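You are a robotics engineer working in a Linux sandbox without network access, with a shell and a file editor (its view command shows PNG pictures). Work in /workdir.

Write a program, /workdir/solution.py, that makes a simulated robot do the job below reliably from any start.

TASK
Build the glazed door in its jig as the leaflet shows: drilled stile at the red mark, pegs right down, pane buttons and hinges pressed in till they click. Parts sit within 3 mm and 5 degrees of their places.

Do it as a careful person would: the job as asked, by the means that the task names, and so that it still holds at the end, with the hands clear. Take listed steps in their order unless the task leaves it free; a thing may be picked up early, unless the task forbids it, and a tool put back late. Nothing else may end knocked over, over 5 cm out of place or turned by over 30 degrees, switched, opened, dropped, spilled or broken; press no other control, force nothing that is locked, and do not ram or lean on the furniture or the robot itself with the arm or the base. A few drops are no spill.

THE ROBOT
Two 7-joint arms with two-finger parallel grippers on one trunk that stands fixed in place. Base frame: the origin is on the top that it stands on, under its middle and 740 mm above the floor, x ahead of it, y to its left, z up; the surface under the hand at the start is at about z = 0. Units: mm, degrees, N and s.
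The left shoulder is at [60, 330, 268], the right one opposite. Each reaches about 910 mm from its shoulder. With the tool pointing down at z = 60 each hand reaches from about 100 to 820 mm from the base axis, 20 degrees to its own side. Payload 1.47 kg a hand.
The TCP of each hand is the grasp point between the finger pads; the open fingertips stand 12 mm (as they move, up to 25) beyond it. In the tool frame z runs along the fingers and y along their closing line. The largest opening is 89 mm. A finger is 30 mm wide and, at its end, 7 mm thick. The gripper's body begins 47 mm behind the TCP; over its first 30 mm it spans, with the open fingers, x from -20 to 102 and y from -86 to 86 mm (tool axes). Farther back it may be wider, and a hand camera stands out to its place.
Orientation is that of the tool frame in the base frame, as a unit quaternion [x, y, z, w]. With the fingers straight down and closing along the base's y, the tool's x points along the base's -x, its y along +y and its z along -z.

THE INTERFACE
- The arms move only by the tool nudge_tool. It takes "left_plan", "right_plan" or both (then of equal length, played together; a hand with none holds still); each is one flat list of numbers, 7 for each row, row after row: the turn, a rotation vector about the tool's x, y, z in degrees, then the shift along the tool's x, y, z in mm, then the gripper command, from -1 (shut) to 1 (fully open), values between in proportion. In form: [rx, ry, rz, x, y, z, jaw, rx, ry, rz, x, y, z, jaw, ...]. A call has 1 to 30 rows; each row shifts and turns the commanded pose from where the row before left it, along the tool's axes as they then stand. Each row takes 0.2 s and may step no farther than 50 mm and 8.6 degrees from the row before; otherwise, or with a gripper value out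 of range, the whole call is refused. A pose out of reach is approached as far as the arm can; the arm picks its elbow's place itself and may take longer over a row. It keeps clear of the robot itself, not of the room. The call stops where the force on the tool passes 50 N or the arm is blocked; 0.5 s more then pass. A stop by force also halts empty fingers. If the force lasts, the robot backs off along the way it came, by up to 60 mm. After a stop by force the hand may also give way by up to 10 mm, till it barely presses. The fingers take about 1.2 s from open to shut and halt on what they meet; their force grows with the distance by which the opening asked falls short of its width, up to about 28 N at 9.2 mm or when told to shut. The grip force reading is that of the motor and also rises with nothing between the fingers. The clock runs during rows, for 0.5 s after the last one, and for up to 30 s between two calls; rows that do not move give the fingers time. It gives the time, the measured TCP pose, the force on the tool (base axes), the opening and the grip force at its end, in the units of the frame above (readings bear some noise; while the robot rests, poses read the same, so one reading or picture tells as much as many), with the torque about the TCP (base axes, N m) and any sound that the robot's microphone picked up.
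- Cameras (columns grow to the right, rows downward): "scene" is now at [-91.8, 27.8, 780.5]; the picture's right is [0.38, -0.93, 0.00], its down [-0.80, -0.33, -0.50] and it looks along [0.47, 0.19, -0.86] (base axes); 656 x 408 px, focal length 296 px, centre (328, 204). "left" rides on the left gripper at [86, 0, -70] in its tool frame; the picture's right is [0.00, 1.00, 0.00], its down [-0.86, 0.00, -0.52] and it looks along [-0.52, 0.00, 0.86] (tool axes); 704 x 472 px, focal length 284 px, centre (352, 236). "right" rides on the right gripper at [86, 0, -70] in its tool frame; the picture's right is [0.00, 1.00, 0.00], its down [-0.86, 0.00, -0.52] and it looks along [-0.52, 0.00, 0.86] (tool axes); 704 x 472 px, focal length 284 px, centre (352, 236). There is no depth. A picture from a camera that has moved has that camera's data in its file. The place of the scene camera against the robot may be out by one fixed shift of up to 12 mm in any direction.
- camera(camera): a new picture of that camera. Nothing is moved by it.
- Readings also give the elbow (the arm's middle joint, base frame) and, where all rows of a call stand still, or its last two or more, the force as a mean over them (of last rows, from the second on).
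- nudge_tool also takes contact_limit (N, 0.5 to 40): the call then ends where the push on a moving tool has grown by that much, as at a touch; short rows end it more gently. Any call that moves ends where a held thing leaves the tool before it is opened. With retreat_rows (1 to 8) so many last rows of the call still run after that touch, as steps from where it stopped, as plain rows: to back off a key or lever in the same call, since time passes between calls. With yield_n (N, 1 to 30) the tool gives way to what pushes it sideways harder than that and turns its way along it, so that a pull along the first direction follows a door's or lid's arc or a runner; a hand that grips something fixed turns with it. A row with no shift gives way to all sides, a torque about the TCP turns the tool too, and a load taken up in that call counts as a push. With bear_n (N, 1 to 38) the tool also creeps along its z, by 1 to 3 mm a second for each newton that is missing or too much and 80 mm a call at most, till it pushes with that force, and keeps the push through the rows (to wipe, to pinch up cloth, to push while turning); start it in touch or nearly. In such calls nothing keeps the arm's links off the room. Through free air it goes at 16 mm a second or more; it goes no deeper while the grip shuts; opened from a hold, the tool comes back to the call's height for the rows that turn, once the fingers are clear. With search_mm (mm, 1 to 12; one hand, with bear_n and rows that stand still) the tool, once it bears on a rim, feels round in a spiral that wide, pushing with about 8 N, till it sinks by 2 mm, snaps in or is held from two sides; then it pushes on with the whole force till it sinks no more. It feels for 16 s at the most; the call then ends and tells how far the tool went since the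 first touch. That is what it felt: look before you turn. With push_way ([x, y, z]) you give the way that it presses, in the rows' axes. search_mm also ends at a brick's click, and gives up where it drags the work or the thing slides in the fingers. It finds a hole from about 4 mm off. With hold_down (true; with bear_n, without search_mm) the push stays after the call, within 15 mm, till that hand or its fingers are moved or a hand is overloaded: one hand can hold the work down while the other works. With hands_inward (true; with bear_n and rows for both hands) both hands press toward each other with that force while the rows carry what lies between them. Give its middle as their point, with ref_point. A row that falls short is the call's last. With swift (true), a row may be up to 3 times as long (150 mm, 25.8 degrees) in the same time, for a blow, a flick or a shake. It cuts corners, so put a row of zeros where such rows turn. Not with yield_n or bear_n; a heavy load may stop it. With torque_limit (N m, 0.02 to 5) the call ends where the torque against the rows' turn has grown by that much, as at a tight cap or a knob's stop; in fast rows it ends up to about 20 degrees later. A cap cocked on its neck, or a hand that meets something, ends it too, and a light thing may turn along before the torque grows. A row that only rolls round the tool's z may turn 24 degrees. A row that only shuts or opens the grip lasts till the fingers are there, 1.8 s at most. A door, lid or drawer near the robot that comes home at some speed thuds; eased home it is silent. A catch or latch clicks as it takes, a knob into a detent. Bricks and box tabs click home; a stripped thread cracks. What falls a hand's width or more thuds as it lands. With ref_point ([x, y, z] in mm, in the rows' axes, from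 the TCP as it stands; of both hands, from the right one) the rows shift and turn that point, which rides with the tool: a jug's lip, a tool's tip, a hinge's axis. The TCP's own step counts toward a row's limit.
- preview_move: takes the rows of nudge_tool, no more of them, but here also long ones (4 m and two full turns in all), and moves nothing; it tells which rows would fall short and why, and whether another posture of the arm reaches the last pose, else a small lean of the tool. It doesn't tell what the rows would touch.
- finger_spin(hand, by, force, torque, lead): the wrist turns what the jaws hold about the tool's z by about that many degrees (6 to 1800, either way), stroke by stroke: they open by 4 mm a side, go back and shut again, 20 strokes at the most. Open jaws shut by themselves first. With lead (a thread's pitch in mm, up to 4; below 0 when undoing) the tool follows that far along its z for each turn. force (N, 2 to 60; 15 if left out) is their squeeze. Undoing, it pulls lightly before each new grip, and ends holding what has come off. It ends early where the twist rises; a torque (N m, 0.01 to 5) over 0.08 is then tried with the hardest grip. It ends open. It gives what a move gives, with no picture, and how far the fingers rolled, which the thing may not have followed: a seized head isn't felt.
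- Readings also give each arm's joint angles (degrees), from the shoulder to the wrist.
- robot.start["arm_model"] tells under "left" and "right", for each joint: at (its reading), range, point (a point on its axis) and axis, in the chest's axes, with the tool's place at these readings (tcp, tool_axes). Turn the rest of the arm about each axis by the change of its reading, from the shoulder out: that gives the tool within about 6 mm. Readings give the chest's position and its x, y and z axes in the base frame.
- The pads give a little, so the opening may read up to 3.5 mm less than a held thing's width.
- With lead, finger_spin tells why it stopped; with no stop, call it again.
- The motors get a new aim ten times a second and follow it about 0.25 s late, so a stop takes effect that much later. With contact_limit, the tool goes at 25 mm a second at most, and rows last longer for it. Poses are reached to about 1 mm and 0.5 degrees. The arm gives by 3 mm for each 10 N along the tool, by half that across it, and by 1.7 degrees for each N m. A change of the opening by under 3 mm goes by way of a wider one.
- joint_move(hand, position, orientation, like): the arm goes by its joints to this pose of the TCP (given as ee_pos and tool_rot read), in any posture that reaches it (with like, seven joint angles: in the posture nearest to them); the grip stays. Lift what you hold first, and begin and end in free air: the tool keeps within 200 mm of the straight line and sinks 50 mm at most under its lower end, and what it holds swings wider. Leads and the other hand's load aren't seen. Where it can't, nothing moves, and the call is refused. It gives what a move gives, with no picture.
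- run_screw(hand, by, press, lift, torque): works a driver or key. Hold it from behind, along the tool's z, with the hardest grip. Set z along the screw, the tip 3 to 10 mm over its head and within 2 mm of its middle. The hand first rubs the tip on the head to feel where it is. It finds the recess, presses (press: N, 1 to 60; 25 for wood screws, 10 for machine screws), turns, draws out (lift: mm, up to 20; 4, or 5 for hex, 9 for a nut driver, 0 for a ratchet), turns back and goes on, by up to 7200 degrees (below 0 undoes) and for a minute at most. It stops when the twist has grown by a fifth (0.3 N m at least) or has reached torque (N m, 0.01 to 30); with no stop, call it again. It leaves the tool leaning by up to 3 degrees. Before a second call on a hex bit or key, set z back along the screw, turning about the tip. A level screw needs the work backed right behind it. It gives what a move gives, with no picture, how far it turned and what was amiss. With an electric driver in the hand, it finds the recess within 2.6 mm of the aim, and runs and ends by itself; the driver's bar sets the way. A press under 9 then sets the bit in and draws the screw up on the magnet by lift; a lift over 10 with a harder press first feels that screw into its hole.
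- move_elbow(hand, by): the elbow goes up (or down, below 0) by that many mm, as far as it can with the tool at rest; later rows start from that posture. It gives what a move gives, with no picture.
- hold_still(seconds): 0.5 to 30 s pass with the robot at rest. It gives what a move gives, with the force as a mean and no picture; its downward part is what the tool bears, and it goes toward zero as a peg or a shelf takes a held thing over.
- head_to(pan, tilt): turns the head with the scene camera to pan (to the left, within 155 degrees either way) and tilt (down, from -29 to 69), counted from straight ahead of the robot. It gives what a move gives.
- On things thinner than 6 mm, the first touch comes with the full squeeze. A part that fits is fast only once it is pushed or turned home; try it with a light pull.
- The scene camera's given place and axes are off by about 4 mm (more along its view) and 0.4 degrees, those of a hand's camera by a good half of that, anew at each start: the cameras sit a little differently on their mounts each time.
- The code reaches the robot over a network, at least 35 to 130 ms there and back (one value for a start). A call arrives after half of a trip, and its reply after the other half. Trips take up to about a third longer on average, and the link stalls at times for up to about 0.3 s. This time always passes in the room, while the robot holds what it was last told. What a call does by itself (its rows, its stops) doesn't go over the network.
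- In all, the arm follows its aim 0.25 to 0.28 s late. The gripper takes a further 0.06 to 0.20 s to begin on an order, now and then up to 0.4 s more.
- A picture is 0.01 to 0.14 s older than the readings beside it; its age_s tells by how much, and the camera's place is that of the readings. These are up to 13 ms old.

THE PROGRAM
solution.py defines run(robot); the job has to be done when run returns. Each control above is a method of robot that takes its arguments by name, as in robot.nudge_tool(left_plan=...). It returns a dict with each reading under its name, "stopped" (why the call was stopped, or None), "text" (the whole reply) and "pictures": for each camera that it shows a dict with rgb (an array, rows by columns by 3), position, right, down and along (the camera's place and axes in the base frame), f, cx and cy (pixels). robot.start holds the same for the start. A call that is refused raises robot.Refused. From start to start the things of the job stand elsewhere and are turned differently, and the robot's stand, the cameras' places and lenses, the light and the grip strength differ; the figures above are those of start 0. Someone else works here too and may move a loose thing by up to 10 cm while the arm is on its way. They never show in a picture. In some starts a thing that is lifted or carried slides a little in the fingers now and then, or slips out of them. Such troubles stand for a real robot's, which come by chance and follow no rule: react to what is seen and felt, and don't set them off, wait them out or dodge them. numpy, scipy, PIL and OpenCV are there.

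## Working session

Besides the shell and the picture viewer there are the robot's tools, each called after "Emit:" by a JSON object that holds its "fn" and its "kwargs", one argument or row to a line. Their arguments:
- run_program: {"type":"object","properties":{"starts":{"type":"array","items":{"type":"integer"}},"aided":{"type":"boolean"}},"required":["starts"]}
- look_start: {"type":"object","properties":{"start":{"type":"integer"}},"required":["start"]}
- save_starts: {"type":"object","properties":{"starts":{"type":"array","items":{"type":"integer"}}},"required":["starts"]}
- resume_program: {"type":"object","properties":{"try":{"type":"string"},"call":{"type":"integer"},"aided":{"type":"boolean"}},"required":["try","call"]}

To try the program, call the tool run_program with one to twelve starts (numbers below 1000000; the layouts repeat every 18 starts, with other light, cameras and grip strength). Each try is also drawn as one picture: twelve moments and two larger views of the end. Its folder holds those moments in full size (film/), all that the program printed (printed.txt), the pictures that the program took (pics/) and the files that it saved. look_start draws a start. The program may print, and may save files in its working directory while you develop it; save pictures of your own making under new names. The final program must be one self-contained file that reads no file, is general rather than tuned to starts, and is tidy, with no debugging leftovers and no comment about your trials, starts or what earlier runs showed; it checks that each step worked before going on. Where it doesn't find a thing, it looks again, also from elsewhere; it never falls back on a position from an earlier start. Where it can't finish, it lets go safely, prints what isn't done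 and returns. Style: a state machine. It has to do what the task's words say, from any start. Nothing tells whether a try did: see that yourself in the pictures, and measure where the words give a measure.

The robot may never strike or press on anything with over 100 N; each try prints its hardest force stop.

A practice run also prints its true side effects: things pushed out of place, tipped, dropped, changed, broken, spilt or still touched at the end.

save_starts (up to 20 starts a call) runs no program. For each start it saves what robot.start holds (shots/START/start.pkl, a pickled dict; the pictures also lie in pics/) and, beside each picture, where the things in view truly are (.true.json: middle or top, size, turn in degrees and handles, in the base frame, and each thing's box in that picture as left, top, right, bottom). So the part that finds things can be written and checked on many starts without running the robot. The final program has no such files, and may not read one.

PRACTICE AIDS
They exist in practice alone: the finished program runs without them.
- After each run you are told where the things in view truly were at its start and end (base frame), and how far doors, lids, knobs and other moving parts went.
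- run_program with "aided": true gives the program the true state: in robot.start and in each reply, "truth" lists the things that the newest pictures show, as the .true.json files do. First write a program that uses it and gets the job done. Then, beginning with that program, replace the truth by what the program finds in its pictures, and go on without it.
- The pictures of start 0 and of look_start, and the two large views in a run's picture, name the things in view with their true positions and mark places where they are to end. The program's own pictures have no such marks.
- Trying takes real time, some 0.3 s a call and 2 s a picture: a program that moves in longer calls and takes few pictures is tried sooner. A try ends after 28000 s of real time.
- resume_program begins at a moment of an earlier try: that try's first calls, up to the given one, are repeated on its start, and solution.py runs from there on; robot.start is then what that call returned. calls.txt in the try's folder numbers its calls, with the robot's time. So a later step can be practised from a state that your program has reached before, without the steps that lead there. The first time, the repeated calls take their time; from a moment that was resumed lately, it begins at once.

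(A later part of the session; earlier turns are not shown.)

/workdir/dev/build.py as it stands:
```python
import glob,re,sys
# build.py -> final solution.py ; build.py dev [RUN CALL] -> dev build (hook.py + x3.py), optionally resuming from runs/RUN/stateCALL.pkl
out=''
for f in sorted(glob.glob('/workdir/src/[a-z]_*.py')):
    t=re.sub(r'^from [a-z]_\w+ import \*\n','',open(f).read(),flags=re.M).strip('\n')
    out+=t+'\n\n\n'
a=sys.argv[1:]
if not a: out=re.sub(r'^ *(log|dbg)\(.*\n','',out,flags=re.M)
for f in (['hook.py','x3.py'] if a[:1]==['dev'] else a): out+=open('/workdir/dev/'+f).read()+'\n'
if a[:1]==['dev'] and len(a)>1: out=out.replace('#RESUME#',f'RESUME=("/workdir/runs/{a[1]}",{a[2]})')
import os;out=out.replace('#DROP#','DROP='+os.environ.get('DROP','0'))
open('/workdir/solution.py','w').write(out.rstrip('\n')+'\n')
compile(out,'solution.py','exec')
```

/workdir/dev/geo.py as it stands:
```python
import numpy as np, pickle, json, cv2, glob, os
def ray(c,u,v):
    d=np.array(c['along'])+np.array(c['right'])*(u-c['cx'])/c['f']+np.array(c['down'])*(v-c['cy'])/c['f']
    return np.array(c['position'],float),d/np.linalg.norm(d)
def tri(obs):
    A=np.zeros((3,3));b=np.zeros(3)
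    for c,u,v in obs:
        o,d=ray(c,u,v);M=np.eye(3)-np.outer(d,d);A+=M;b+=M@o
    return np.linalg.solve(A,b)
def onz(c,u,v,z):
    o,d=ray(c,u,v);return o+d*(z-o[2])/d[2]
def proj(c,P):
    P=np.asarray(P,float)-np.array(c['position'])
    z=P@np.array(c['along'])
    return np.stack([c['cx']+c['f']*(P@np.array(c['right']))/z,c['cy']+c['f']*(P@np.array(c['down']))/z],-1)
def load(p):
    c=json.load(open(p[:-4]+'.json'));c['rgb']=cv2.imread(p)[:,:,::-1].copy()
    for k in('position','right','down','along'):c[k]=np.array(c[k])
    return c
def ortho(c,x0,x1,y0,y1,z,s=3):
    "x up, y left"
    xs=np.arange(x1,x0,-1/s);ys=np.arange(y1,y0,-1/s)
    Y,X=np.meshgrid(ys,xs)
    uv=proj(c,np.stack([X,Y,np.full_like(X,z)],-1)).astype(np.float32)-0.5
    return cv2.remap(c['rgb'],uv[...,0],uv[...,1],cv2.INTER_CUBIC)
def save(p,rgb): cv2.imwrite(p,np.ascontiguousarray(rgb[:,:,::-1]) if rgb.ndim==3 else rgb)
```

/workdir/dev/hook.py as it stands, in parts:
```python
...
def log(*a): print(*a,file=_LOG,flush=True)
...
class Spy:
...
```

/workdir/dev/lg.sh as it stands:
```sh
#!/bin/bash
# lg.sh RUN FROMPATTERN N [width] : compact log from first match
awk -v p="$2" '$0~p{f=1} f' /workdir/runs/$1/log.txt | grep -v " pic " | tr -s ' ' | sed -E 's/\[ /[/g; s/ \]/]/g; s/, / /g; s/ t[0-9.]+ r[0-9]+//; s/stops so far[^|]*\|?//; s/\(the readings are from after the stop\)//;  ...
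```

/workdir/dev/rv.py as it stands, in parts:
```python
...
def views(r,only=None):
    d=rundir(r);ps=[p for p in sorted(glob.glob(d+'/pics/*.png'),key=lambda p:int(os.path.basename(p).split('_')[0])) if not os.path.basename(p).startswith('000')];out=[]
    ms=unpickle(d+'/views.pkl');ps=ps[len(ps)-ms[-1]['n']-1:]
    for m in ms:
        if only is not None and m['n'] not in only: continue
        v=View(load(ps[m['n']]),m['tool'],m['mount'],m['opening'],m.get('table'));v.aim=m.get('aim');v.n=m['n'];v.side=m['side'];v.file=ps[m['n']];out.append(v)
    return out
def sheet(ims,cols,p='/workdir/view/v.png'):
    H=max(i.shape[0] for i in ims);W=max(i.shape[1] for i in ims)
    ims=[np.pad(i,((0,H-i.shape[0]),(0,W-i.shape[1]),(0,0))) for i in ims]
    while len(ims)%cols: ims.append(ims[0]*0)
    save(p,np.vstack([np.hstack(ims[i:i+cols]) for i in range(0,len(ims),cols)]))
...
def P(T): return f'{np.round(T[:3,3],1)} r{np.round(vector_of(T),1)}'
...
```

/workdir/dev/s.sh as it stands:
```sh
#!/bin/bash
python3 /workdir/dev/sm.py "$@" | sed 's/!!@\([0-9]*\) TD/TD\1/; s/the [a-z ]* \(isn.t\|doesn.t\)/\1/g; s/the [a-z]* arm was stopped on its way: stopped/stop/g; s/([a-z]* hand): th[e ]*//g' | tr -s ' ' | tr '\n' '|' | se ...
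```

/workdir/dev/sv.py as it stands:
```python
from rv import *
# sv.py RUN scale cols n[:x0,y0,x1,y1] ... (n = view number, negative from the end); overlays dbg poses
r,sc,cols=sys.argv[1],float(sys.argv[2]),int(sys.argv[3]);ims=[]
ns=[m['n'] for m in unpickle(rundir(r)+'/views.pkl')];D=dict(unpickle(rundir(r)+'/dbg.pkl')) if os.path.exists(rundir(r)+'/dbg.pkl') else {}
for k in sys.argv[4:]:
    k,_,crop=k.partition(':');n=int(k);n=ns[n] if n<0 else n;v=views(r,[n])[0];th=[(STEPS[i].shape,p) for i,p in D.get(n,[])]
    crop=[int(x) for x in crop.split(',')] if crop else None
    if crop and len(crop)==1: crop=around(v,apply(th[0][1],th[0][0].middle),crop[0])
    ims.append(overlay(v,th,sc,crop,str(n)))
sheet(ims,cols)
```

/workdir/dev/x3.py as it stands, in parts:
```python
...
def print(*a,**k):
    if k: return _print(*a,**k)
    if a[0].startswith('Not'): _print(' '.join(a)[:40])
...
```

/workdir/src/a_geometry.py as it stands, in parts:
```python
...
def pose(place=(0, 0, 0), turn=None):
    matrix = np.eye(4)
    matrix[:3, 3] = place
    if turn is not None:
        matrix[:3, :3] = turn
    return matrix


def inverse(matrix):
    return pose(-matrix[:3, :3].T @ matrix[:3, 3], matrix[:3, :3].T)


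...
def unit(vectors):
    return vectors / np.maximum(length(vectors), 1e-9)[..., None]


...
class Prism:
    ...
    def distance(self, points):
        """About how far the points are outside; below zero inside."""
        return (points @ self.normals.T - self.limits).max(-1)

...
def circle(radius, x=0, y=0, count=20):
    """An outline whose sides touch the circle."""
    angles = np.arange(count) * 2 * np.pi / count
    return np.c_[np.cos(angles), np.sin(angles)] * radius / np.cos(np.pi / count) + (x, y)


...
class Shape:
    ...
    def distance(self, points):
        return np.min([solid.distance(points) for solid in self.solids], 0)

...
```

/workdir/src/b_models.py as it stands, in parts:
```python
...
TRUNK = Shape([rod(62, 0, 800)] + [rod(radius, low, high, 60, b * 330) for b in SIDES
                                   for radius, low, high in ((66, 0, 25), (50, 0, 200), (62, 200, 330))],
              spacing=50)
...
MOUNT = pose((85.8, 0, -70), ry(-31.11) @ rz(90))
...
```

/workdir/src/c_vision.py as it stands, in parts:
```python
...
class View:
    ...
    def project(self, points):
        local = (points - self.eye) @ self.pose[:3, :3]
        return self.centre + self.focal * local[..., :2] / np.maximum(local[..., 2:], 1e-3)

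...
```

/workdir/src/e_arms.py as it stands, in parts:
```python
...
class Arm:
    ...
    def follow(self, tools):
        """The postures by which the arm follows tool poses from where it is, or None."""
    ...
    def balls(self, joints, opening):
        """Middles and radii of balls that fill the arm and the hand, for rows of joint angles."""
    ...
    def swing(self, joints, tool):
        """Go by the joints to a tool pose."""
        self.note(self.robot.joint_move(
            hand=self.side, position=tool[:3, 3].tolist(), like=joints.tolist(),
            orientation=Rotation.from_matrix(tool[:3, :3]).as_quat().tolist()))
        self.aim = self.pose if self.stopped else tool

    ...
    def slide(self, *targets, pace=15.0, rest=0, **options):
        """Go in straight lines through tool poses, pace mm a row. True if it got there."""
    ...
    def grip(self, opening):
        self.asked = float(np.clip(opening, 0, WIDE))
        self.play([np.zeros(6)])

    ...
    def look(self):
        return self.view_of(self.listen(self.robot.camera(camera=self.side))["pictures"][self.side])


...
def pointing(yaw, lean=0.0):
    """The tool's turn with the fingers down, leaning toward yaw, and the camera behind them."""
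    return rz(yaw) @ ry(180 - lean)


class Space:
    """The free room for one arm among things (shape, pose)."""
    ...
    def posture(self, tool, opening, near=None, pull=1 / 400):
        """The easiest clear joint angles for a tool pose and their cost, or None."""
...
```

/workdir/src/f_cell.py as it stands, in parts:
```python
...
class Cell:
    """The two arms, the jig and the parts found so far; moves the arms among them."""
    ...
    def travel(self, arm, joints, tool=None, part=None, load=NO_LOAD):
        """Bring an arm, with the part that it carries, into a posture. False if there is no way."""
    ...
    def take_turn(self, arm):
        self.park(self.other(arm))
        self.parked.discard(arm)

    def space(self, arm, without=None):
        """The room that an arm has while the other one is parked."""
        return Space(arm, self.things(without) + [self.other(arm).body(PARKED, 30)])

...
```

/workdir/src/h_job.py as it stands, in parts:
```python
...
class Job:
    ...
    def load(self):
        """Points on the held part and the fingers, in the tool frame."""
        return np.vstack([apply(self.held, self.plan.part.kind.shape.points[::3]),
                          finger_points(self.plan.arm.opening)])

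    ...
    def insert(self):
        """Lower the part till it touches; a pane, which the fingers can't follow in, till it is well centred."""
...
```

```bash
cd /workdir; dev/s.sh 016_ | cut -c1-1100
```

```text
== 016_start36 24 moves #527 t888.3 r1123| #282 pane l 1.2 1.1 0.9 1.0 t-0.1 t-0.1 =>-1.2,0.4 0.8| #404 button l NOG REF SNAP 0.4 =>0.2,-0.0 0.64 i| #428 button l15 !!@133 the fingers met something beside the pane button i| #441 button r15 LEFT !!@137 isn't in the fingers as it should be i| #457 button r SLID@142(0,2,0d 0.28>0.49) SNAP -0.9 =>0.3,0.3 0.7| #495 hinge l !!@153 isn't where it was i| #507 hinge l 11.6 SNAP S0.9 =>-0.9,0.3 0.44|
== 016_start37 22 moves #428 t796.0 r880| #92 rail l !!@33 no way to the rail i| #101 rail l SLID@39(0,4,-0d 0.33>0.71) 17.4 W-0.2 p0.2 =>0.2,-0.3 0.84| #242 short bar r 13.0 W8.7 S-0.2 SLID@83(-2,-1,4d 0.56>0.84) p5.3 AGAIN 12.6 W0.5 p1.0 =>-0.8,0.0 0.83| #270 pane l 0.7 0.7 0.4 0.3 t-0.1 t-0.1 =>-0.1,-1.1 0.76| #327 pane l REF REF REF REF !!@99 no way to the pane i| #339 pane l REF REF REF REF !!@101 no way to the pane i| #353 pane l8 REF REF REF REF !!@103 no way to the pane i| #367 pane l8 REF REF REF REF !!@105 no way to the pane i| #381 pane l REF REF REF REF !!@107 no way to the pane i| #395 pane r REF REF REF REF !!@109 no way to the pane i| #407 pane l REF REF REF REF !!@111 no way to the pane i| #421 pane r REF REF REF REF !!@113 no way to the pane GIVEUP|
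== 016_start38 21 moves #410 t742.7 r873| #276 pane l 0.9 0.9 0.8 0.7 t-0.1 t-0.1 =>-0.5,-1.3 0.77| #309 pane l REF REF REF REF !!@95 no way to the pane i| #321 pane l REF REF REF REF !!@97 no way to the pane i| #335 pane l8 REF REF REF REF !!@99 no way to the pane i| #349 pane l8 REF REF REF REF !!@101 no way to the pane i| #363 pane l REF REF REF REF !!@103 no way to the pane i| #377 pane r REF REF REF REF !!@105 no way to the pane i| #389 pane l REF REF REF REF !!@107 no way to the pane i| #403 pane r REF REF REF REF !!@109 no way to the pane GIVEUP|
== 016_start43 16 moves #582 t1529.4 r2126| #90 drilled stile r 10.9 W11.2 S4.0 W-1.4 p-0.1 =>2.5,0.1 0.73| #111 plain stile r SLID@48(4,5,1d 0.43>0.72) SLID@49(-4,0,0d 0.73>0.89) 6.2 W-0.6 p-0.6 =>0.0,-1.3 0.4| #130 rail r15 !!@52 isn't where it was i i| #143 rail r SLID@59(-2,3,0d 0.38>0.64) 11.1 W-1.3 p-0.5 =>-0.3,-1.1 0.83| #163 rail r15 13.7 W13.2 S11.0 W11.1 S10.5 SLID@69(-5,2,-4d 0.2>0.56) p17.1 AGAIN SLID@70(-1,2,-1d 0.62>0.73) 11.7 W7.5 S3.7 W3.7 S3.1 SLID@72(-2,-2,4d 0.3>0.84) p10.9 AGAIN 12.1 W8.9 S3.7 W3.7 S0.6 SLID@75(-3,-4,4d 0.26>0.8) p10.7 AGAIN !!@75 doesn't go into its place 0.1 i| #216 rail r SLID@83(0,6,-0d 0.3>0.8) !!@83 isn't in the fingers as it should be SLID@84(9,-4,2d 0.14>0.33) LEFT !!@84 stop in row 5 LEFT i| #235 rail r SLID@89(-5,5,-0d 0.44>0.82) 11.9 W8.3 S4.0 W4.7 S3.0 SLID@92(-2,-2,4d 0.48>0.8) p9.9 AGAIN 12.2 W8.7 S3.7 W3.6 S2.2 SLID@95(-4,-3,8d 0.39>0.47) p14.8 AGAIN SLID@96(0,-1,2d 0.37>0.45) 13.2 W11.8 S6.7 W6.7 S0.2 SLID@98(-3,-2,2d 0.4>0.81) p3.6 AGAIN !!@98 doesn't go into its place 2.4 i| #287 rail r SLID@106(0,6,-1d 0.32>0.78) 12.2 W9.1 S7.0 
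== 016_start49 19 moves #351 t622.5 r756| #87 rail l15 LEFT !!@36 stop in row 9 h LEFT i| #247 short bar l REF REF REF REF !!@80 no way to the short bar i| #261 short bar l REF REF REF REF !!@82 no way to the short bar i| #276 short bar l REF REF REF REF !!@84 no way to the short bar i| #290 short bar l REF REF REF REF !!@86 no way to the short bar i| #305 short bar r REF REF REF REF !!@88 no way to the short bar i| #317 short bar l REF REF REF REF !!@90 no way to the short bar i| #331 short bar r REF REF REF REF !!@92 no way to the short bar i| #343 short bar l REF REF REF REF !!@94 no way to the short bar GIVEUP|
== 016_start53 3 moves #80 t170.1 r233| #30 drilled stile r SLID@15(-3,3,-3d 0.53>0.83) 10.5 W8.2 S-2.2 p-1.5 =>-0.2,1.9 0.61| #52 plain stile l SLID@22(0,0,-0d 0.18>0.69) 8.2 W7.4 S-0.9 p0.1 =>-0.3,0.3 0.29 !!@26 doesn't sit in its place i GIVEUP|
```

```bash
cd /workdir && grep REFUSED runs/016_start37/log.txt | awk 'NR%4==0' | cut -c1-260 | uniq | head -8; grep REFUSED runs/016_start49/log.txt | awk 'NR%4==0' | cut -c1-260| uniq | head -8; grep -h REFUSED runs/01*/log.txt | sed 's/ \(left\|right\) \[.*//' | cut -c1-200| sort | uniq -c; cat src/c_vision.py | sed -n '/^def calibrate/,$p'
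```

```text
  REFUSED joint_move it found no way there; nothing moved left [ 190. -321.   99.] [ 70.  47.  13.  71. -11.  64.  -3.]
  REFUSED joint_move it found no way there; nothing moved left [ 190. -321.   99.] [ 70.  47.  13.  71. -11.  63.  -3.]
  REFUSED joint_move it found no way there; nothing moved left [ 190. -330.  101.] [73. 42.  7. 81. -5. 50. -6.]
  REFUSED joint_move it found no way there; nothing moved left [ 190. -330.  101.] [73. 42.  7. 81. -4. 50. -6.]
  REFUSED joint_move it found no way there; nothing moved left [ 189. -320.   99.] [ 71.  47.  13.  71. -10.  63.  -3.]
  REFUSED joint_move it found no way there; nothing moved right [ 189. -321.   99.] [ 70. -42. -42. 168. 145. -51. -33.]
  REFUSED joint_move it found no way there; nothing moved left [ 189. -320.   99.] [ 70.  47.  13.  71. -11.  63.  -3.]
  REFUSED joint_move it found no way there; nothing moved right [ 190. -321.   99.] [ 70. -42. -42. 168. 145. -51. -33.]
  REFUSED joint_move it found no way there; nothing moved left [ 120. -191.   90.] [ 54.  24.  31. 114. -17.  47.  42.]
  REFUSED joint_move it found no way there; nothing moved left [ 120. -191.   90.] [  54.   24.   31.  114.  -17.   47. -138.]
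  REFUSED joint_move it found no way there; nothing moved left [ 120. -191.   90.] [ 54.  24.  32. 114. -17.  47.  42.]
  REFUSED joint_move it found no way there; nothing moved left [ 120. -191.   90.] [  54.   24.   32.  114.  -17.   47. -138.]
  REFUSED joint_move it found no way there; nothing moved right [ 120. -191.   90.] [  -8.  -40.   51.  166. -139.  -49.   60.]
  REFUSED joint_move it found no way there; nothing moved left [ 120. -191.   90.] [ 54.  24.  31. 114. -17.  47.  42.]
  REFUSED joint_move it found no way there; nothing moved right [ 120. -191.   90.] [  -8.  -40.   51.  166. -139.  -50. -120.]
  REFUSED joint_move it found no way there; nothing moved left [ 120. -191.   90.] [  54.   24.   31.  114.  -17.   47. -138.]
    132   REFUSED joint_move it found no way there; nothing moved
def calibrate(views, mount, jig, jig_is_rough):
    """The camera's true mount and the jig's pose, from one hand's views of the empty jig."""
    freedom = np.r_[(10, 10, 0.2, 0, 0, 5) if jig_is_rough else (0.3, 0.3, 0.2, 0, 0, 0.1),
                    (2, 2, 2, 0.3, 0.3, 0.3)]
    change, first_jig, first_mount = np.zeros(12), jig, mount
    for spread in (6, 5, 4, 3, 2, 2, 1, 1, 1):
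        normal, pull = np.eye(12), -change
        for trace in traces_of(views, JIG, jig):
            points, rates, misses, weights = trace.compare(jig, spread)
            own = motion_rates(points, rates, trace.view.eye) @ np.kron(np.eye(2), trace.view.tool[:3, :3])
            rows = np.c_[motion_rates(points, rates, jig[:3, 3]), -own] * freedom
            weighted = rows.T * weights / (3 * spread) ** 2
            normal, pull = normal + weighted @ rows, pull + weighted @ misses
        change = change + np.linalg.solve(normal, pull)
        jig, mount = moved(first_jig, (change * freedom)[:6]), moved(first_mount, (change * freedom)[6:])
        for view in views:
            view.pose = view.tool @ mount
    return mount, jig


def find_jig(view):
    """The best fit of the jig that a red strip in the view leads to, or None."""
    red, green, blue = np.moveaxis(view.rgb.astype(float), 2, 0)
    mask = ((red > 1.7 * green) & (green < 1.4 * blue + 8) & (red > 70)).astype(np.uint8)
    count, labels = cv2.connectedComponents(cv2.dilate(mask, np.ones((7, 7))))
    fits = []
    for label in range(1, count):
        pixels = np.argwhere((labels == label) & (mask > 0))[:, ::-1]
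        points = view.on_level(pixels, 16)[:, :2]
        middle, size, angle = cv2.minAreaRect(points.astype(np.float32))
        if 150 < max(size) < 210 and min(size) < 40:
            for yaw in np.array([0, 180]) + angle + (90 if size[0] > size[1] else 0):
                guess = pose((*middle, 0), rz(yaw)) @ pose((-110.5, 0, 0))
                fits.append(Fit(JIG, guess, [view], (20, 20, 5, 0, 0, 10), (6, 4, 2, 1)))
    return best_fit(fit for fit in fits if fit.share > 0.3 and fit.score > 0.4)
```

```bash
cd /workdir && cat > dev/x4.py <<'E'
def run(robot):
    c=Cell(robot);c.jig=pose((280,60,0));L,R=c.arms
    sp=Space(L,[(TRUNK,pose())])
    def room(a,q):
        m,r=a.balls(q,a.opening);d=TRUNK.distance(m[0][1:])-r[1:];return '%.0f@%d'%(d.min(),d.argmin()+1)
    for arm,base,way,yaws in ((L,(60,-330),(1,0.07),(-90,0,90)),(L,(60,-330),(60,139),(-53,127,-10)),(L,(0,0),(97,-58),(-69,111)),(R,(60,-330),(60,139),(-53,127))):
      c.take_turn(arm);arm.grip(60)
      for yaw in yaws:
        T=lambda d,z=120:pose((*(np.array(base)+unit(np.array(way,float))*d),z),pointing(yaw))
        p=c.space(arm).posture(T(250),60)
        if not p or not c.travel(arm,p[0]): log('no start',yaw);continue
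        ok=250
        for d in range(240,80,-10):
            q=arm.follow([T(x) for x in np.linspace(ok,d,4)])
            if q is None: log('limit');break
            try: arm.swing(q[-1],T(d));ok=d
            except robot.Refused: break
        log(arm.side,base,way,yaw,'joint ok',ok,room(arm,arm.joints),arm.stopped)
        st=(inverse(T(ok))@T(ok-5))[:3,3]
        r=robot.preview_move(**{arm.side+'_plan':[0,0,0,*map(float,st),0.35]*24});log('   ',r['text'][:330].replace('\n','|'))
        arm.slide(T(250))
E
python3 dev/build.py hook.py x4.py
```

```text
(no output)
```

Emit:
{"fn": "run_program", "kwargs": {
  "starts": [1],
  "aided": true
}}

```text
start 1: the program ran to its end; ended at 150 s after 136 calls; force stops 0; side effects: none; picture: runs/017_start1/film.png
truly, at the start (base frame, mm): drilled hinge stile middle [272.0, 266.0, 9.0], turned 0.0 degrees; plain stile middle [293.0, 344.0, 9.0], turned -1.0 degrees; door rail middle [158.0, 442.0, 9.0], turned -9.0 degrees; door rail middle [433.0, 632.0, 9.0], turned -174.0 degrees; long glazing bar middle [347.0, -231.0, 9.0], turned -84.0 degrees; short glazing bar middle [471.0, -236.0, 9.0], turned 34.0 degrees; corner peg middle [440.0, 207.0, 21.0], turned -90.0 degrees; frosted pane middle [191.0, -189.0, 16.0], turned -90.0 degrees; corner peg middle [440.0, 165.0, 21.0], turned -90.0 degrees; frosted pane middle [189.0, -320.0, 16.0], turned -87.0 degrees; corner peg middle [440.0, 123.0, 21.0], turned -90.0 degrees; frosted pane middle [275.0, -193.0, 16.0], turned -87.0 degrees; corner peg middle [440.0, 81.0, 21.0], turned -90.0 degrees; frosted pane middle [264.0, -326.0, 16.0], turned -89.0 degrees; pane button middle [440.0, 39.0, 17.0], turned -90.0 degrees;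 pane button middle [440.0, -3.0, 17.0], turned -90.0 degrees
truly, at the end (base frame, mm): drilled hinge stile middle [272.0, 266.0, 9.0], turned 0.0 degrees; plain stile middle [293.0, 344.0, 9.0], turned -1.0 degrees; door rail middle [158.0, 442.0, 9.0], turned -9.0 degrees; door rail middle [433.0, 632.0, 9.0], turned -174.0 degrees; short glazing bar middle [471.0, -236.0, 9.0], turned 34.0 degrees; corner peg middle [440.0, 207.0, 21.0], turned -90.0 degrees; frosted pane middle [191.0, -189.0, 16.0], turned -90.0 degrees; corner peg middle [440.0, 165.0, 21.0], turned -90.0 degrees; frosted pane middle [189.0, -320.0, 16.0], turned -87.0 degrees; corner peg middle [440.0, 123.0, 21.0], turned -90.0 degrees; frosted pane middle [275.0, -193.0, 16.0], turned -87.0 degrees; corner peg middle [440.0, 81.0, 21.0], turned -90.0 degrees; pane button middle [440.0, 39.0, 17.0], turned -90.0 degrees; pane button middle [440.0, -3.0, 17.0], turned -90.0 degrees; pane button middle [440.0, -45.0, 17.0], turned -90.0 degrees; pane button middle [403.0, -131.0, 11.0], turned 43.0 degrees
```

```bash
cd /workdir && cut -c1-300 runs/017*/log.txt | head -24
```

```text
left (60, -330) (1, 0.07) -90 joint ok 150 -4@1 None
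    left hand would fall short: row 2, 3, 4, 5, 6, 7, 8, 9, 10, 11, 12, 13, 14, 15, 16, 17, 18, 19, 20, 21, 22, 23, 24 (row 2: the arm would meet the robot's body; short by 5.0 mm and 0.0 degrees; no clear posture reaches the last pose from here)
left (60, -330) (1, 0.07) 0 joint ok 180 6@17 None
    left hand would fall short: row 2, 3, 4, 5, 6, 7, 8, 9, 10, 11, 12, 13, 14, 15, 16, 17, 18, 19, 20, 21, 22, 23, 24 (row 2: the arm would meet the other arm; short by 5.0 mm and 0.0 degrees; no clear posture reaches the last pose from here)
left (60, -330) (1, 0.07) 90 joint ok 150 -0@1 None
    left hand would fall short: row 2, 3, 4, 5, 6, 7, 8, 9, 10, 11, 12, 13, 14, 15, 16, 17, 18, 19, 20, 21, 22, 23, 24 (row 2: the arm would meet the robot's body; short by 5.0 mm and 0.0 degrees; no clear posture reaches the last pose from here)
left (60, -330) (60, 139) -53 joint ok 170 -3@4 None
    left hand would fall short: row 1, 2, 3, 4, 5, 6, 7, 8, 9, 10, 11, 12, 13, 14, 15, 16, 17, 18, 19, 20, 21, 22, 23, 24 (row 1: the arm would meet the other arm; short by 5.0 mm and 0.0 degrees; no clear posture reaches the last pose from here)
left (60, -330) (60, 139) 127 joint ok 180 -1@4 None
    left hand would fall short: row 2, 3, 4, 5, 6, 7, 8, 9, 10, 11, 12, 13, 14, 15, 16, 17, 18, 19, 20, 21, 22, 23, 24 (row 2: the arm would meet the other arm; short by 5.0 mm and 0.0 degrees; no clear posture reaches the last pose from here)
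left (60, -330) (60, 139) -10 joint ok 180 3@4 None
    left hand would fall short: row 2, 3, 4, 5, 6, 7, 8, 9, 10, 11, 12, 13, 14, 15, 16, 17, 18, 19, 20, 21, 22, 23, 24 (row 2: the arm would meet the other arm; short by 4.0 mm and 0.0 degrees; no clear posture reaches the last pose from here)
limit
left (0, 0) (97, -58) -69 joint ok 100 -52@5 None
    left hand would fall short: row 11, 12, 13, 14, 15, 16, 17, 18, 19, 20, 21, 22, 23, 24 (row 11: the arm would meet the robot's body; short by 5.0 mm and 0.0 degrees; no clear posture reaches the last pose from here)
left (0, 0) (97, -58) 111 joint ok 90 -48@5 None
    left hand would fall short: row 9, 10, 11, 12, 13, 14, 15, 16, 17, 18, 19, 20, 21, 22, 23, 24 (row 9: the arm would meet the robot's body; short by 4.0 mm and 0.0 degrees; no clear posture reaches the last pose from here)
limit
right (60, -330) (60, 139) -53 joint ok 190 -11@5 None
    right hand would fall short: row 13, 14, 15, 16, 17, 18, 19, 20, 21, 22, 23, 24 (row 13: the arm would meet the robot's body; short by 4.0 mm and 0.0 degrees; no clear posture reaches the last pose from here)
limit
right (60, -330) (60, 139) 127 joint ok 190 -10@5 None
    right hand would fall short: row 13, 14, 15, 16, 17, 18, 19, 20, 21, 22, 23, 24 (row 13: the arm would meet the robot's body; short by 4.0 mm and 0.0 degrees; no clear posture reaches the last pose from here)
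```

```bash
cd /workdir && ls runs/017_start1/film | head -20 | tr '\n' ' '; python3 -c "
from PIL import Image;import glob
f=sorted(glob.glob('runs/017_start1/film/*'));a=Image.open(f[3]);b=Image.open(f[8]);print(a.size)
o=Image.new('RGB',(a.size[0]*2,a.size[1]));o.paste(a,(0,0));o.paste(b,(a.size[0],0));o.thumbnail((1300,900));o.save('view/v.png')"
```

```text
00_0s.png 01_18s.png 02_34s.png 03_45s.png 04_58s.png 05_70s.png 06_80s.png 07_91s.png 08_104s.png 09_116s.png 10_132s.png 11_150s.png (640, 400)
```

View /workdir/view/v.png

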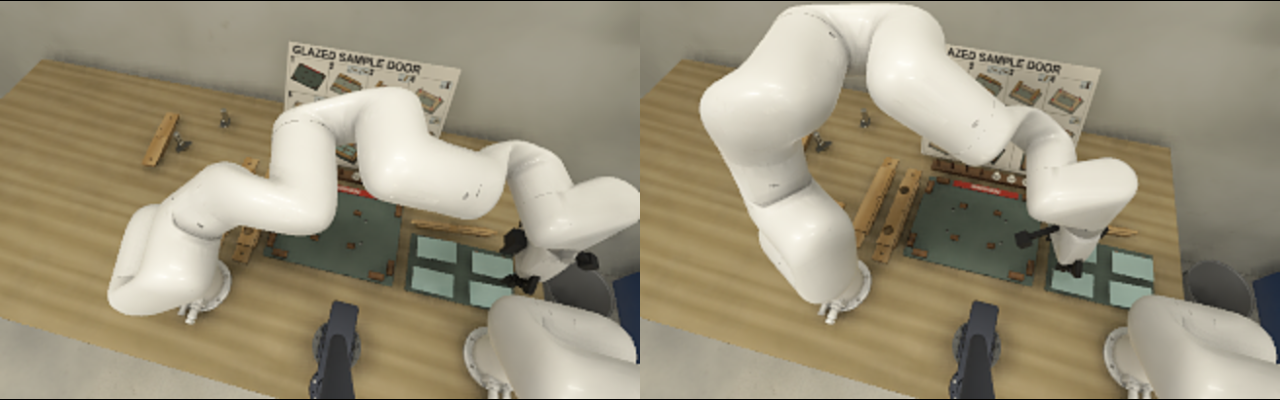

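```bash
cd /workdir && cat > dev/x4.py <<'E'
def run(robot):
    robot=Spy(robot);c=Cell(robot);c.jig=pose((280,60,0));L,R=c.arms
    for arm,pos,yaw,lean in ((L,(330,-30,380),180,40),(L,(130,-20,520),-100,45),(L,(60,130,560),-100,30),(L,(400,-250,330),-170,45),(R,(400,250,330),170,45),(R,(200,-130,380),150,45)):
        c.take_turn(arm)
        p=c.space(arm).posture(pose(pos,pointing(yaw,lean)),89)
        if not p or not c.travel(arm,p[0]): log('no',pos);continue
        arm.look()
E
python3 dev/build.py hook.py x4.py
```

```text
(no output)
```

Emit:
{"fn": "resume_program", "kwargs": {
  "try": "017_start1",
  "call": 1
}}

```text
start 1: the program crashed; ended at 4 s after 0 calls; force stops 0; side effects: none; picture: runs/018_start1/film.png
truly, at the start (base frame, mm): drilled hinge stile middle [272.0, 266.0, 9.0], turned 0.0 degrees; plain stile middle [293.0, 344.0, 9.0], turned -1.0 degrees; door rail middle [158.0, 442.0, 9.0], turned -9.0 degrees; door rail middle [433.0, 632.0, 9.0], turned -174.0 degrees; long glazing bar middle [347.0, -231.0, 9.0], turned -84.0 degrees; short glazing bar middle [471.0, -236.0, 9.0], turned 34.0 degrees; corner peg middle [440.0, 207.0, 21.0], turned -90.0 degrees; frosted pane middle [191.0, -189.0, 16.0], turned -90.0 degrees; corner peg middle [440.0, 165.0, 21.0], turned -90.0 degrees; frosted pane middle [189.0, -320.0, 16.0], turned -87.0 degrees; corner peg middle [440.0, 123.0, 21.0], turned -90.0 degrees; frosted pane middle [275.0, -193.0, 16.0], turned -87.0 degrees; corner peg middle [440.0, 81.0, 21.0], turned -90.0 degrees; frosted pane middle [264.0, -326.0, 16.0], turned -89.0 degrees; pane button middle [440.0, 39.0, 17.0], turned -90.0 degrees; pane button middle [440.0, -3.0, 17.0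], turned -90.0 degrees
truly, at the end (base frame, mm): drilled hinge stile middle [272.0, 266.0, 9.0], turned 0.0 degrees; plain stile middle [293.0, 344.0, 9.0], turned -1.0 degrees; door rail middle [158.0, 442.0, 9.0], turned -9.0 degrees; door rail middle [433.0, 632.0, 9.0], turned -174.0 degrees; long glazing bar middle [347.0, -231.0, 9.0], turned -84.0 degrees; short glazing bar middle [471.0, -236.0, 9.0], turned 34.0 degrees; corner peg middle [440.0, 207.0, 21.0], turned -90.0 degrees; frosted pane middle [191.0, -189.0, 16.0], turned -90.0 degrees; corner peg middle [440.0, 165.0, 21.0], turned -90.0 degrees; frosted pane middle [189.0, -320.0, 16.0], turned -87.0 degrees; corner peg middle [440.0, 123.0, 21.0], turned -90.0 degrees; frosted pane middle [275.0, -193.0, 16.0], turned -87.0 degrees; corner peg middle [440.0, 81.0, 21.0], turned -90.0 degrees; frosted pane middle [264.0, -326.0, 16.0], turned -89.0 degrees; pane button middle [440.0, 39.0, 17.0], turned -90.0 degrees; pane button middle [440.0, -3.0, 17.0], turned -90.0 degrees
Traceback (most recent call last):
  File "solution.py", line 1942, in run
    robot=Spy(robot);c=Cell(robot);c.jig=pose((280,60,0));L,R=c.arms
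                       ~~~~^^^^^^^
  File "solution.py", line 1206, in __init__
    self.arms = [Arm(robot, "left"), Arm(robot, "right")]
                 ~~~^^^^^^^^^^^^^^^
  File "solution.py", line 923, in __init__
    self.table = table_colour(View(robot.start["pictures"][side]))
                                   ~~~~~~~~~~~~~~~~~~~~~~~^^^^^^
KeyError: 'left'
```

Emit:
{"fn": "run_program", "kwargs": {
  "starts": [1],
  "aided": true
}}

```text
start 1: the program ran to its end; ended at 17 s after 8 calls; force stops 0; side effects: none; picture: runs/019_start1/film.png
truly, at the start (base frame, mm): drilled hinge stile middle [272.0, 266.0, 9.0], turned 0.0 degrees; plain stile middle [293.0, 344.0, 9.0], turned -1.0 degrees; door rail middle [158.0, 442.0, 9.0], turned -9.0 degrees; door rail middle [433.0, 632.0, 9.0], turned -174.0 degrees; long glazing bar middle [347.0, -231.0, 9.0], turned -84.0 degrees; short glazing bar middle [471.0, -236.0, 9.0], turned 34.0 degrees; corner peg middle [440.0, 207.0, 21.0], turned -90.0 degrees; frosted pane middle [191.0, -189.0, 16.0], turned -90.0 degrees; corner peg middle [440.0, 165.0, 21.0], turned -90.0 degrees; frosted pane middle [189.0, -320.0, 16.0], turned -87.0 degrees; corner peg middle [440.0, 123.0, 21.0], turned -90.0 degrees; frosted pane middle [275.0, -193.0, 16.0], turned -87.0 degrees; corner peg middle [440.0, 81.0, 21.0], turned -90.0 degrees; frosted pane middle [264.0, -326.0, 16.0], turned -89.0 degrees; pane button middle [440.0, 39.0, 17.0], turned -90.0 degrees; pane button middle [440.0, -3.0, 17.0], turned -90.0 degrees
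truly, at the end (base frame, mm): drilled hinge stile middle [272.0, 266.0, 9.0], turned 0.0 degrees; plain stile middle [293.0, 344.0, 9.0], turned -1.0 degrees; door rail middle [158.0, 442.0, 9.0], turned -9.0 degrees; door rail middle [433.0, 632.0, 9.0], turned -174.0 degrees; long glazing bar middle [347.0, -231.0, 9.0], turned -84.0 degrees; short glazing bar middle [471.0, -236.0, 9.0], turned 34.0 degrees; frosted pane middle [191.0, -189.0, 16.0], turned -90.0 degrees; frosted pane middle [189.0, -320.0, 16.0], turned -87.0 degrees; frosted pane middle [275.0, -193.0, 16.0], turned -87.0 degrees; frosted pane middle [264.0, -326.0, 16.0], turned -89.0 degrees; pane button middle [440.0, 39.0, 17.0], turned -90.0 degrees; pane button middle [440.0, -3.0, 17.0], turned -90.0 degrees; pane button middle [440.0, -45.0, 17.0], turned -90.0 degrees; pane button middle [403.0, -131.0, 11.0], turned 43.0 degrees; cup hinge middle [544.0, 471.0, 31.0], turned -172.0 degrees; cup hinge middle [425.0, 557.0, 31.0], turned -30.0 degrees
```

```bash
cd /workdir/dev && cat > /tmp/b.py <<'E'
import sys;sys.path.insert(0,'/workdir/dev')
from rv import *
ims=[]
for v in views('019_start1'):
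    im=v.rgb.copy()
    for z in range(0,800,100):
        for x in (-100,0,100):
            p=np.array([x,0,z],float)
            if (p-v.eye)@v.pose[:3,2]>20:
                u=v.project(p).astype(int);cv2.circle(im,tuple(map(int,u)),3,(255,0,0) if x==0 else (0,0,255),-1)
    ims.append(cv2.resize(im,None,fx=.75,fy=.75,interpolation=cv2.INTER_AREA));print(v.eye)
sheet(ims,3)
E
python3 /tmp/b.py
```

```text
[440.73 -30.38 379.16]
[ 78.05 237.76 577.55]
[ 295.63 -184.8   368.66]
```

View /workdir/view/v.png

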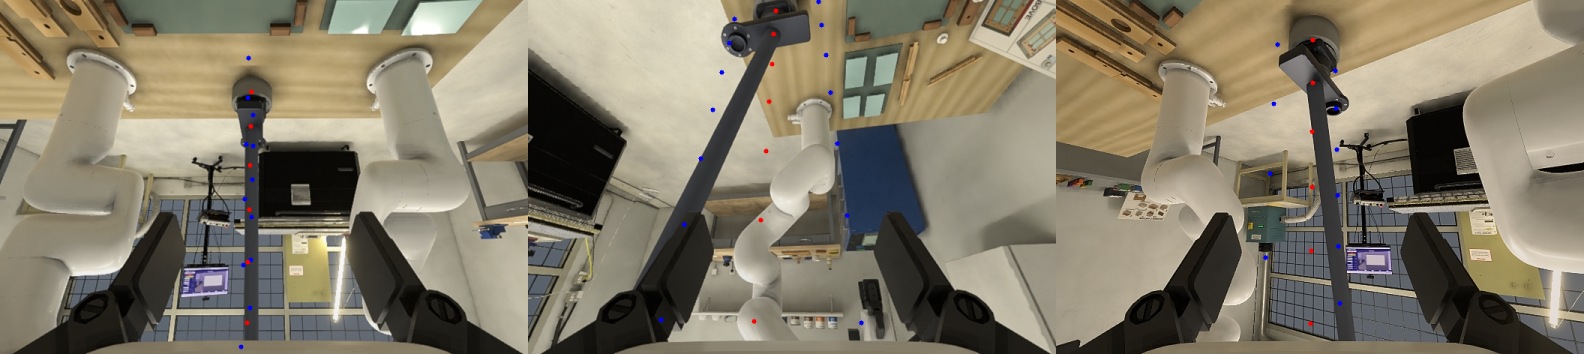

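```bash
cd /workdir/dev && cat > /tmp/b.py <<'E'
import sys;sys.path.insert(0,'/workdir/dev')
from rv import *
for d in sorted(glob.glob('/workdir/runs/01[2-6]*')):
    jig,arms,_,_=pickle.load(open(d+'/first.pkl','rb'))
    print(d[-11:],P(jig),*[P(a[0]@inverse(MOUNT)*1).split(' r')[1]+str((a[0]-MOUNT)[:3,3].round(1)) for a in arms])
E
python3 /tmp/b.py | tr -s ' '; python3 sv.py 016_start53 0.9 2 15 26 >/dev/null
```

```text
/012_start0 [329.7 110.2 0. ] r[0. 0. 0.1] [0.1 0.1 0. ][ 0.1 0.9 -1.9] [-0.1 0.2 -0.2][ 1.6 -0.3 -1.6]
/012_start1 [279.7 59.8 0. ] r[0. 0. 0.1] [-0. -0.1 -0. ][-1.9 -1.1 0. ] [ 0.1 -0.2 0.2][-0.9 -0.2 -0.3]
/012_start4 [ 473.9 -290.1 0. ] r[ 0. 0. 45.] [ 0. 0.2 -0. ][-0.3 -1.3 0.1] [ 0. -0.2 -0.1][ 1.1 -0.8 -4.2]
/013_start0 [329.9 110.3 0. ] r[0. 0. 0.1] [0.1 0.2 0. ][ 0. 0.8 -1.9] [-0.1 0.1 -0.3][ 1.8 -0.3 -1.5]
/013_start1 [279.7 59.9 0. ] r[0. 0. 0.] [-0. -0.1 0. ][-1.8 -1. -0. ] [ 0.1 -0.1 0.2][-1.2 -0.3 -0.3]
/013_start4 [ 473.8 -290.1 0. ] r[ 0. 0. 45.] [ 0. 0.2 -0. ][-0.3 -1.4 -0.1] [ 0. -0.2 -0.1][ 1.2 -0.8 -4.2]Traceback (most recent call last):
  File "/tmp/b.py", line 4, in <module>
    jig,arms,_,_=pickle.load(open(d+'/first.pkl','rb'))
                             ~~~~^^^^^^^^^^^^^^^^^^^^^
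FileNotFoundError: [Errno 2] No such file or directory: '/workdir/runs/014_start0/first.pkl'
```

View /workdir/view/v.png

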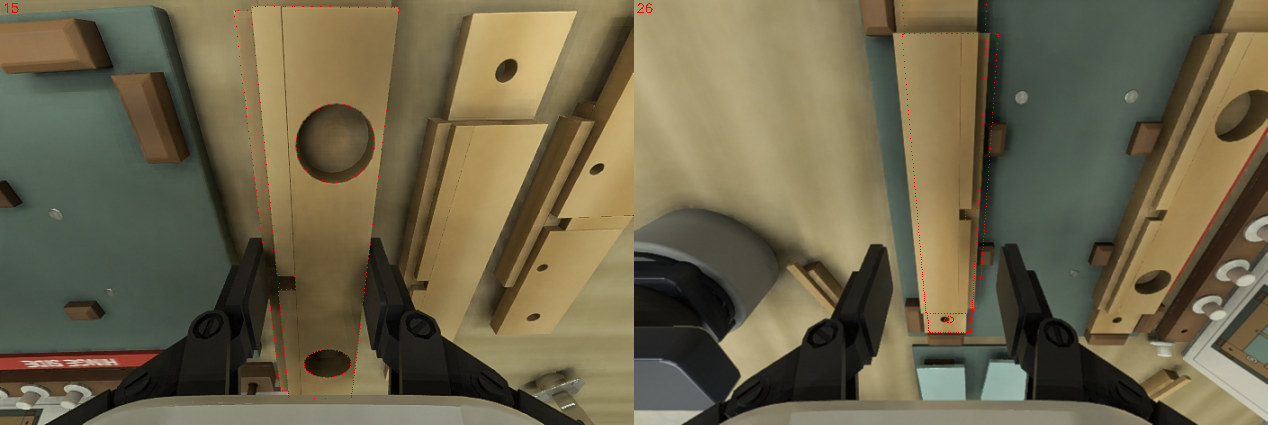

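```bash
cd /workdir/dev && sed -i 's/01\[2-6\]/016/' /tmp/b.py; python3 /tmp/b.py | tr -s ' '; ./lg.sh 016_start53 . 9 120; ./lg.sh 016_start43 . 9 120; sed -n '1,/^def calibrate/p' ../src/c_vision.py
```

```text
016_start36 [329.8 110.2 0. ] r[0. 0. 0.1] [0.1 0.2 0. ][-1.3 1.1 -0. ] [-0.1 -0.2 -0. ][-1.2 1.7 2.3]
016_start37 [279.7 60.7 0. ] r[0. 0. 0.2] [ 0.1 0.1 -0.1][ 3.7 0.3 -4.8] [ 0.1 -0.2 0. ][-0.4 -2.3 -0.6]
016_start38 [279.9 60. 0. ] r[0. 0. 0.1] [ 0.1 -0. 0. ][-1.6 0.3 -1.4] [-0. 0.1 -0.1][-0.9 -4. -0.6]
016_start43 [ 511.7 -324.9 0. ] r[ 0. 0. 45.] [ 0.2 -0.1 -0.1][ 0.3 1.7 -0.3] [-0. 0.1 -0. ][ 2.1 -0.8 0.4]
016_start49 [329.8 -89.8 0. ] r[0. 0. 0.1] [ 0. -0.1 -0. ][ 0.7 -0.6 2.7] [ 0. 0. -0.1][ 0.9 -0.8 -1.7]
016_start53 [282. 58.6 0. ] r[0. 0. 0.1] [-0.1 0. 0.2][ 1.6 1.4 -3.8] [-0.1 -0.1 0. ][-0.3 -0.1 -1.3]
 #1 joint r [152.9 -330.1 562.6] F [-0.1 0.7 0.4] w 88.7 [0 -45 0 90 0 135 0] 
 #2 joint l [260.1 6.1 171.6] F [-0.7 0.7 0.0] w 88.7 [48 -6 16 132 -11 64 134] 
 #4 joint l [271.1 53.2 113.7] F [0.0 0.8 -0.9] w 88.7 [46 -8 1 146 14 49 52] 
 #6 joint l [289.8 112.5 132.3] F [-0.3 -0.3 0.9] w 88.7 [41 -28 -4 162 18 38 -72] 
 #8 joint l [297.1 59.0 114.5] F [-0.1 -0.5 -0.8] w 88.7 [46 -13 8 153 -16 36 -100] 
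 #10 joint l [152.7 330.0 562.3] F [-0.2 1.6 -0.2] w 88.7 [0 -45 0 90 0 135 0] 
 #11 joint r [362.7 -148.5 400.0] F [-0.6 0.2 0.0] w 88.7 [39 -18 -3 106 -6 97 66] 
 #12 joint r [249.5 104.2 171.7] F [-0.3 0.5 -0.7] w 88.7 [74 11 -3 112 -12 66 132] 
 #14 joint r [268.6 60.2 114.7] F [0.2 0.0 -0.3] w 88.7 [51 8 7 127 12 52 54] 
 #1 joint l [460.1 -52.5 280.7] F [-0.5 -0.6 0.0] w 88.3 [38 15 6 90 -2 75 -135] 
 #2 joint l [152.8 330.1 562.6] F [-0.5 -0.6 -0.5] w 88.3 [0 -45 0 90 0 135 0] 
 #3 joint r [537.3 -273.2 172.1] F [0.6 0.4 -0.6] w 88.8 [15 12 -3 111 -13 67 132] 
 #5 joint r [508.5 -312.2 114.6] F [-0.1 -0.6 -0.5] w 88.8 [-7 9 5 125 12 52 54] 
 #7 joint r [462.2 -349.2 132.4] F [-0.9 -0.2 -0.1] w 88.8 [1 -12 -6 151 13 28 -41] 
 #9 joint r [520.0 -336.0 113.8] F [0.6 0.1 0.0] w 88.8 [6 5 -3 133 -18 39 -99] 
 #11 joint r [152.9 -330.2 562.8] F [-0.4 -0.1 -0.6] w 88.8 [0 -45 0 90 0 135 0] 
 #12 joint l [415.1 -25.3 263.9] F [-1.0 -0.2 -0.1] w 88.3 [38 5 8 105 -1 70 0] 
 #13 joint l [499.3 -251.6 164.5] F [0.2 0.0 -0.2] w 88.3 [46 38 6 84 21 34 134] 
from b_models import *
# --------------------------------------------------------------------------- seeing

FLAT = (20, 20, 0, 0, 0, 20)
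FREE = (20, 20, 20, 20, 20, 20)


def reported_pose(picture):
    axes = np.stack([picture["right"], picture["down"], picture["along"]], 1)
    return pose(picture["position"], Rotation.from_matrix(axes).as_matrix())


class View:
    """A picture with its camera's pose and, for a hand camera, the tool's and the table's colour."""

    def __init__(self, picture, tool=None, mount=MOUNT, opening=WIDE, table=None):
        self.rgb = np.asarray(picture["rgb"], np.uint8)
        self.focal, self.table = picture["f"], table
        self.centre = np.array([picture["cx"], picture["cy"]]) - 0.5
        self.tool, self.hand = tool, hand_solids(opening)
        self.pose = reported_pose(picture) if tool is None else tool @ mount
        self._slopes = None

    @property
    def eye(self):
        return self.pose[:3, 3]

    @property
    def slopes(self):
        """Colour gradients along the columns and the rows, evened for the exposure."""
        if self._slopes is None:
            smooth = cv2.GaussianBlur(self.rgb.astype(np.float32), (0, 0), 0.7)
            smooth *= 120 / max(np.percentile(smooth[::8, ::8], 70), 30) / 8
            self._slopes = cv2.Sobel(smooth, -1, 1, 0), cv2.Sobel(smooth, -1, 0, 1)
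        return self._slopes

    def from_tool(self):
        """The same view in the tool's frame."""
        view = copy.copy(self)
        view.tool, view.pose = pose(), inverse(self.tool) @ self.pose
        return view

    def project(self, points):
        local = (points - self.eye) @ self.pose[:3, :3]
        return self.centre + self.focal * local[..., :2] / np.maximum(local[..., 2:], 1e-3)

    def on_level(self, pixels, height):
        """Where the pixels' rays meet a level plane."""
        flat = (np.asarray(pixels, float) - self.centre) / self.focal
        rays = flat @ self.pose[:3, :2].T + self.pose[:3, 2]
        return self.eye + rays * (height - self.eye[2]) / np.minimum(rays[..., 2:], -1e-3)

    def shows(self, points, screens=()):
        """Which points are in the picture and hidden neither by the hand nor by the screens."""
        pixels = self.project(points)
        seen = ((pixels > 4) & (pixels < np.array(self.rgb.shape[1::-1]) - 5)).all(1)
        if self.tool is not None:
            low = np.flatnonzero(seen & (pixels[:, 1] > self.centre[1]))
            into = inverse(self.tool)
            local, eye = apply(into, points[low]), apply(into, self.eye)
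            for solid in self.hand:
                seen[low[solid.hides(local, eye, 1.0)]] = False
        for shape, place in screens:
            into = inverse(place)
            seen[seen] = ~shape.hides(apply(into, points[seen]), apply(into, self.eye))
        return seen

    def nearest_edges(self, pixels, normals, spread):
        """For each pixel, the way along its normal to the likeliest edge, and how clear that is."""
        steps = np.arange(-2.5 * spread - 1, 2.5 * spread + 1.1, 0.5)
        spots = (pixels[:, None] + steps[:, None] * normals[:, None]).astype(np.float32)
        gx, gy = (cv2.remap(slope, spots, None, cv2.INTER_CUBIC) for slope in self.slopes)
        nx, ny = normals.T.astype(np.float32)[:, :, None, None]
        across, along = length(gx * nx + gy * ny), length(gy * nx - gx * ny)
        clear = across ** 2 / (across ** 2 + 25)
        peaks = (across[:, 1:-1] > across[:, :-2]) & (across[:, 1:-1] >= across[:, 2:])
        worth = peaks * ((across > 2 * along) * clear * np.exp(-0.5 * (steps / spread) ** 2))[:, 1:-1]
        rows, best = np.arange(len(pixels)), worth.argmax(1) + 1
        before, here, after = (across[rows, best + k] for k in (-1, 0, 1))
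        found = worth.max(1) > 0
        offsets = steps[best] + 0.25 * (before - after) / np.minimum(before - 2 * here + after, -1e-6)
        return np.where(found, offsets, 0), found * clear[rows, best]


class Trace:
    """The edges of one thing that one view shows, ready to be laid over it."""

    def __init__(self, view, shape, place, screens=(), floor=1.0):
        points, ways = shape.edges_from(apply(inverse(place), view.eye))
        above = apply(place, points)[:, 2] > floor
        seen = above & view.shows(apply(place, points), screens)
        self.view, self.points, self.ways = view, points[seen], ways[seen]
        self.share = seen.sum() / max(above.sum(), 1)

    def compare(self, place, spread):
        """Edge points, pixels moved per mm of their movement, misses in pixels, and weights."""
        view, points = self.view, apply(place, self.points)
        pixels = view.project(points)
        tangents = unit(view.project(apply(place, self.points + 0.1 * self.ways)) - pixels)
        normals = np.c_[-tangents[:, 1], tangents[:, 0]]
        misses, clear = view.nearest_edges(pixels, normals, spread)
        rates = np.c_[normals * view.focal, -(normals * (pixels - view.centre)).sum(1)]
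        rates = rates @ view.pose[:3, :3].T / ((points - view.eye) @ view.pose[:3, 2])[:, None]
        return points, rates, misses, clear / (1 + (misses / (0.7 * spread)) ** 2) ** 2


def traces_of(views, shape, place, screens=(), floor=1.0):
    traces = [Trace(view, shape, place, screens, floor) for view in views]
    return [trace for trace in traces if len(trace.points) >= 8]


def motion_rates(points, rates, pivot):
    return np.c_[rates, np.radians(np.cross(points - pivot, rates))]


class Fit:
    """The pose near a guess at which a shape's edges lie best on the views.

    freedom tells how far the guess may be off in x, y, z and about them; score is the part of
    the edges in view that the pictures bear out, share the most of them that one view shows.
    """

    def __init__(self, shape, guess, views, freedom=FLAT, spreads=(3, 2, 1), screens=(), floor=1.0):
        self.pose, self.score, self.share = guess, 0.0, 0.0
        freedom, change = np.array(freedom, float), np.zeros(6)
        for spread in spreads:
            traces = traces_of(views, shape, self.pose, screens, floor)
            if not traces:
                return
            for _ in range(3):
                points, rates, misses, weights = map(np.concatenate, zip(
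                    *(trace.compare(self.pose, spread) for trace in traces)))
                rows = motion_rates(points, rates, self.pose[:3, 3]) * freedom
                weighted = rows.T * weights / spread ** 2
                change += np.linalg.solve(weighted @ rows + np.eye(6), weighted @ misses - change)
                self.pose = moved(guess, change * freedom)
        self.score = np.concatenate([trace.compare(self.pose, 2)[3] for trace in traces]).mean()
        self.share = max(trace.share for trace in traces)


def best_fit(fits):
    return max(filter(None, fits), key=lambda fit: fit.score, default=None)


def calibrate(views, mount, jig, jig_is_rough):
```

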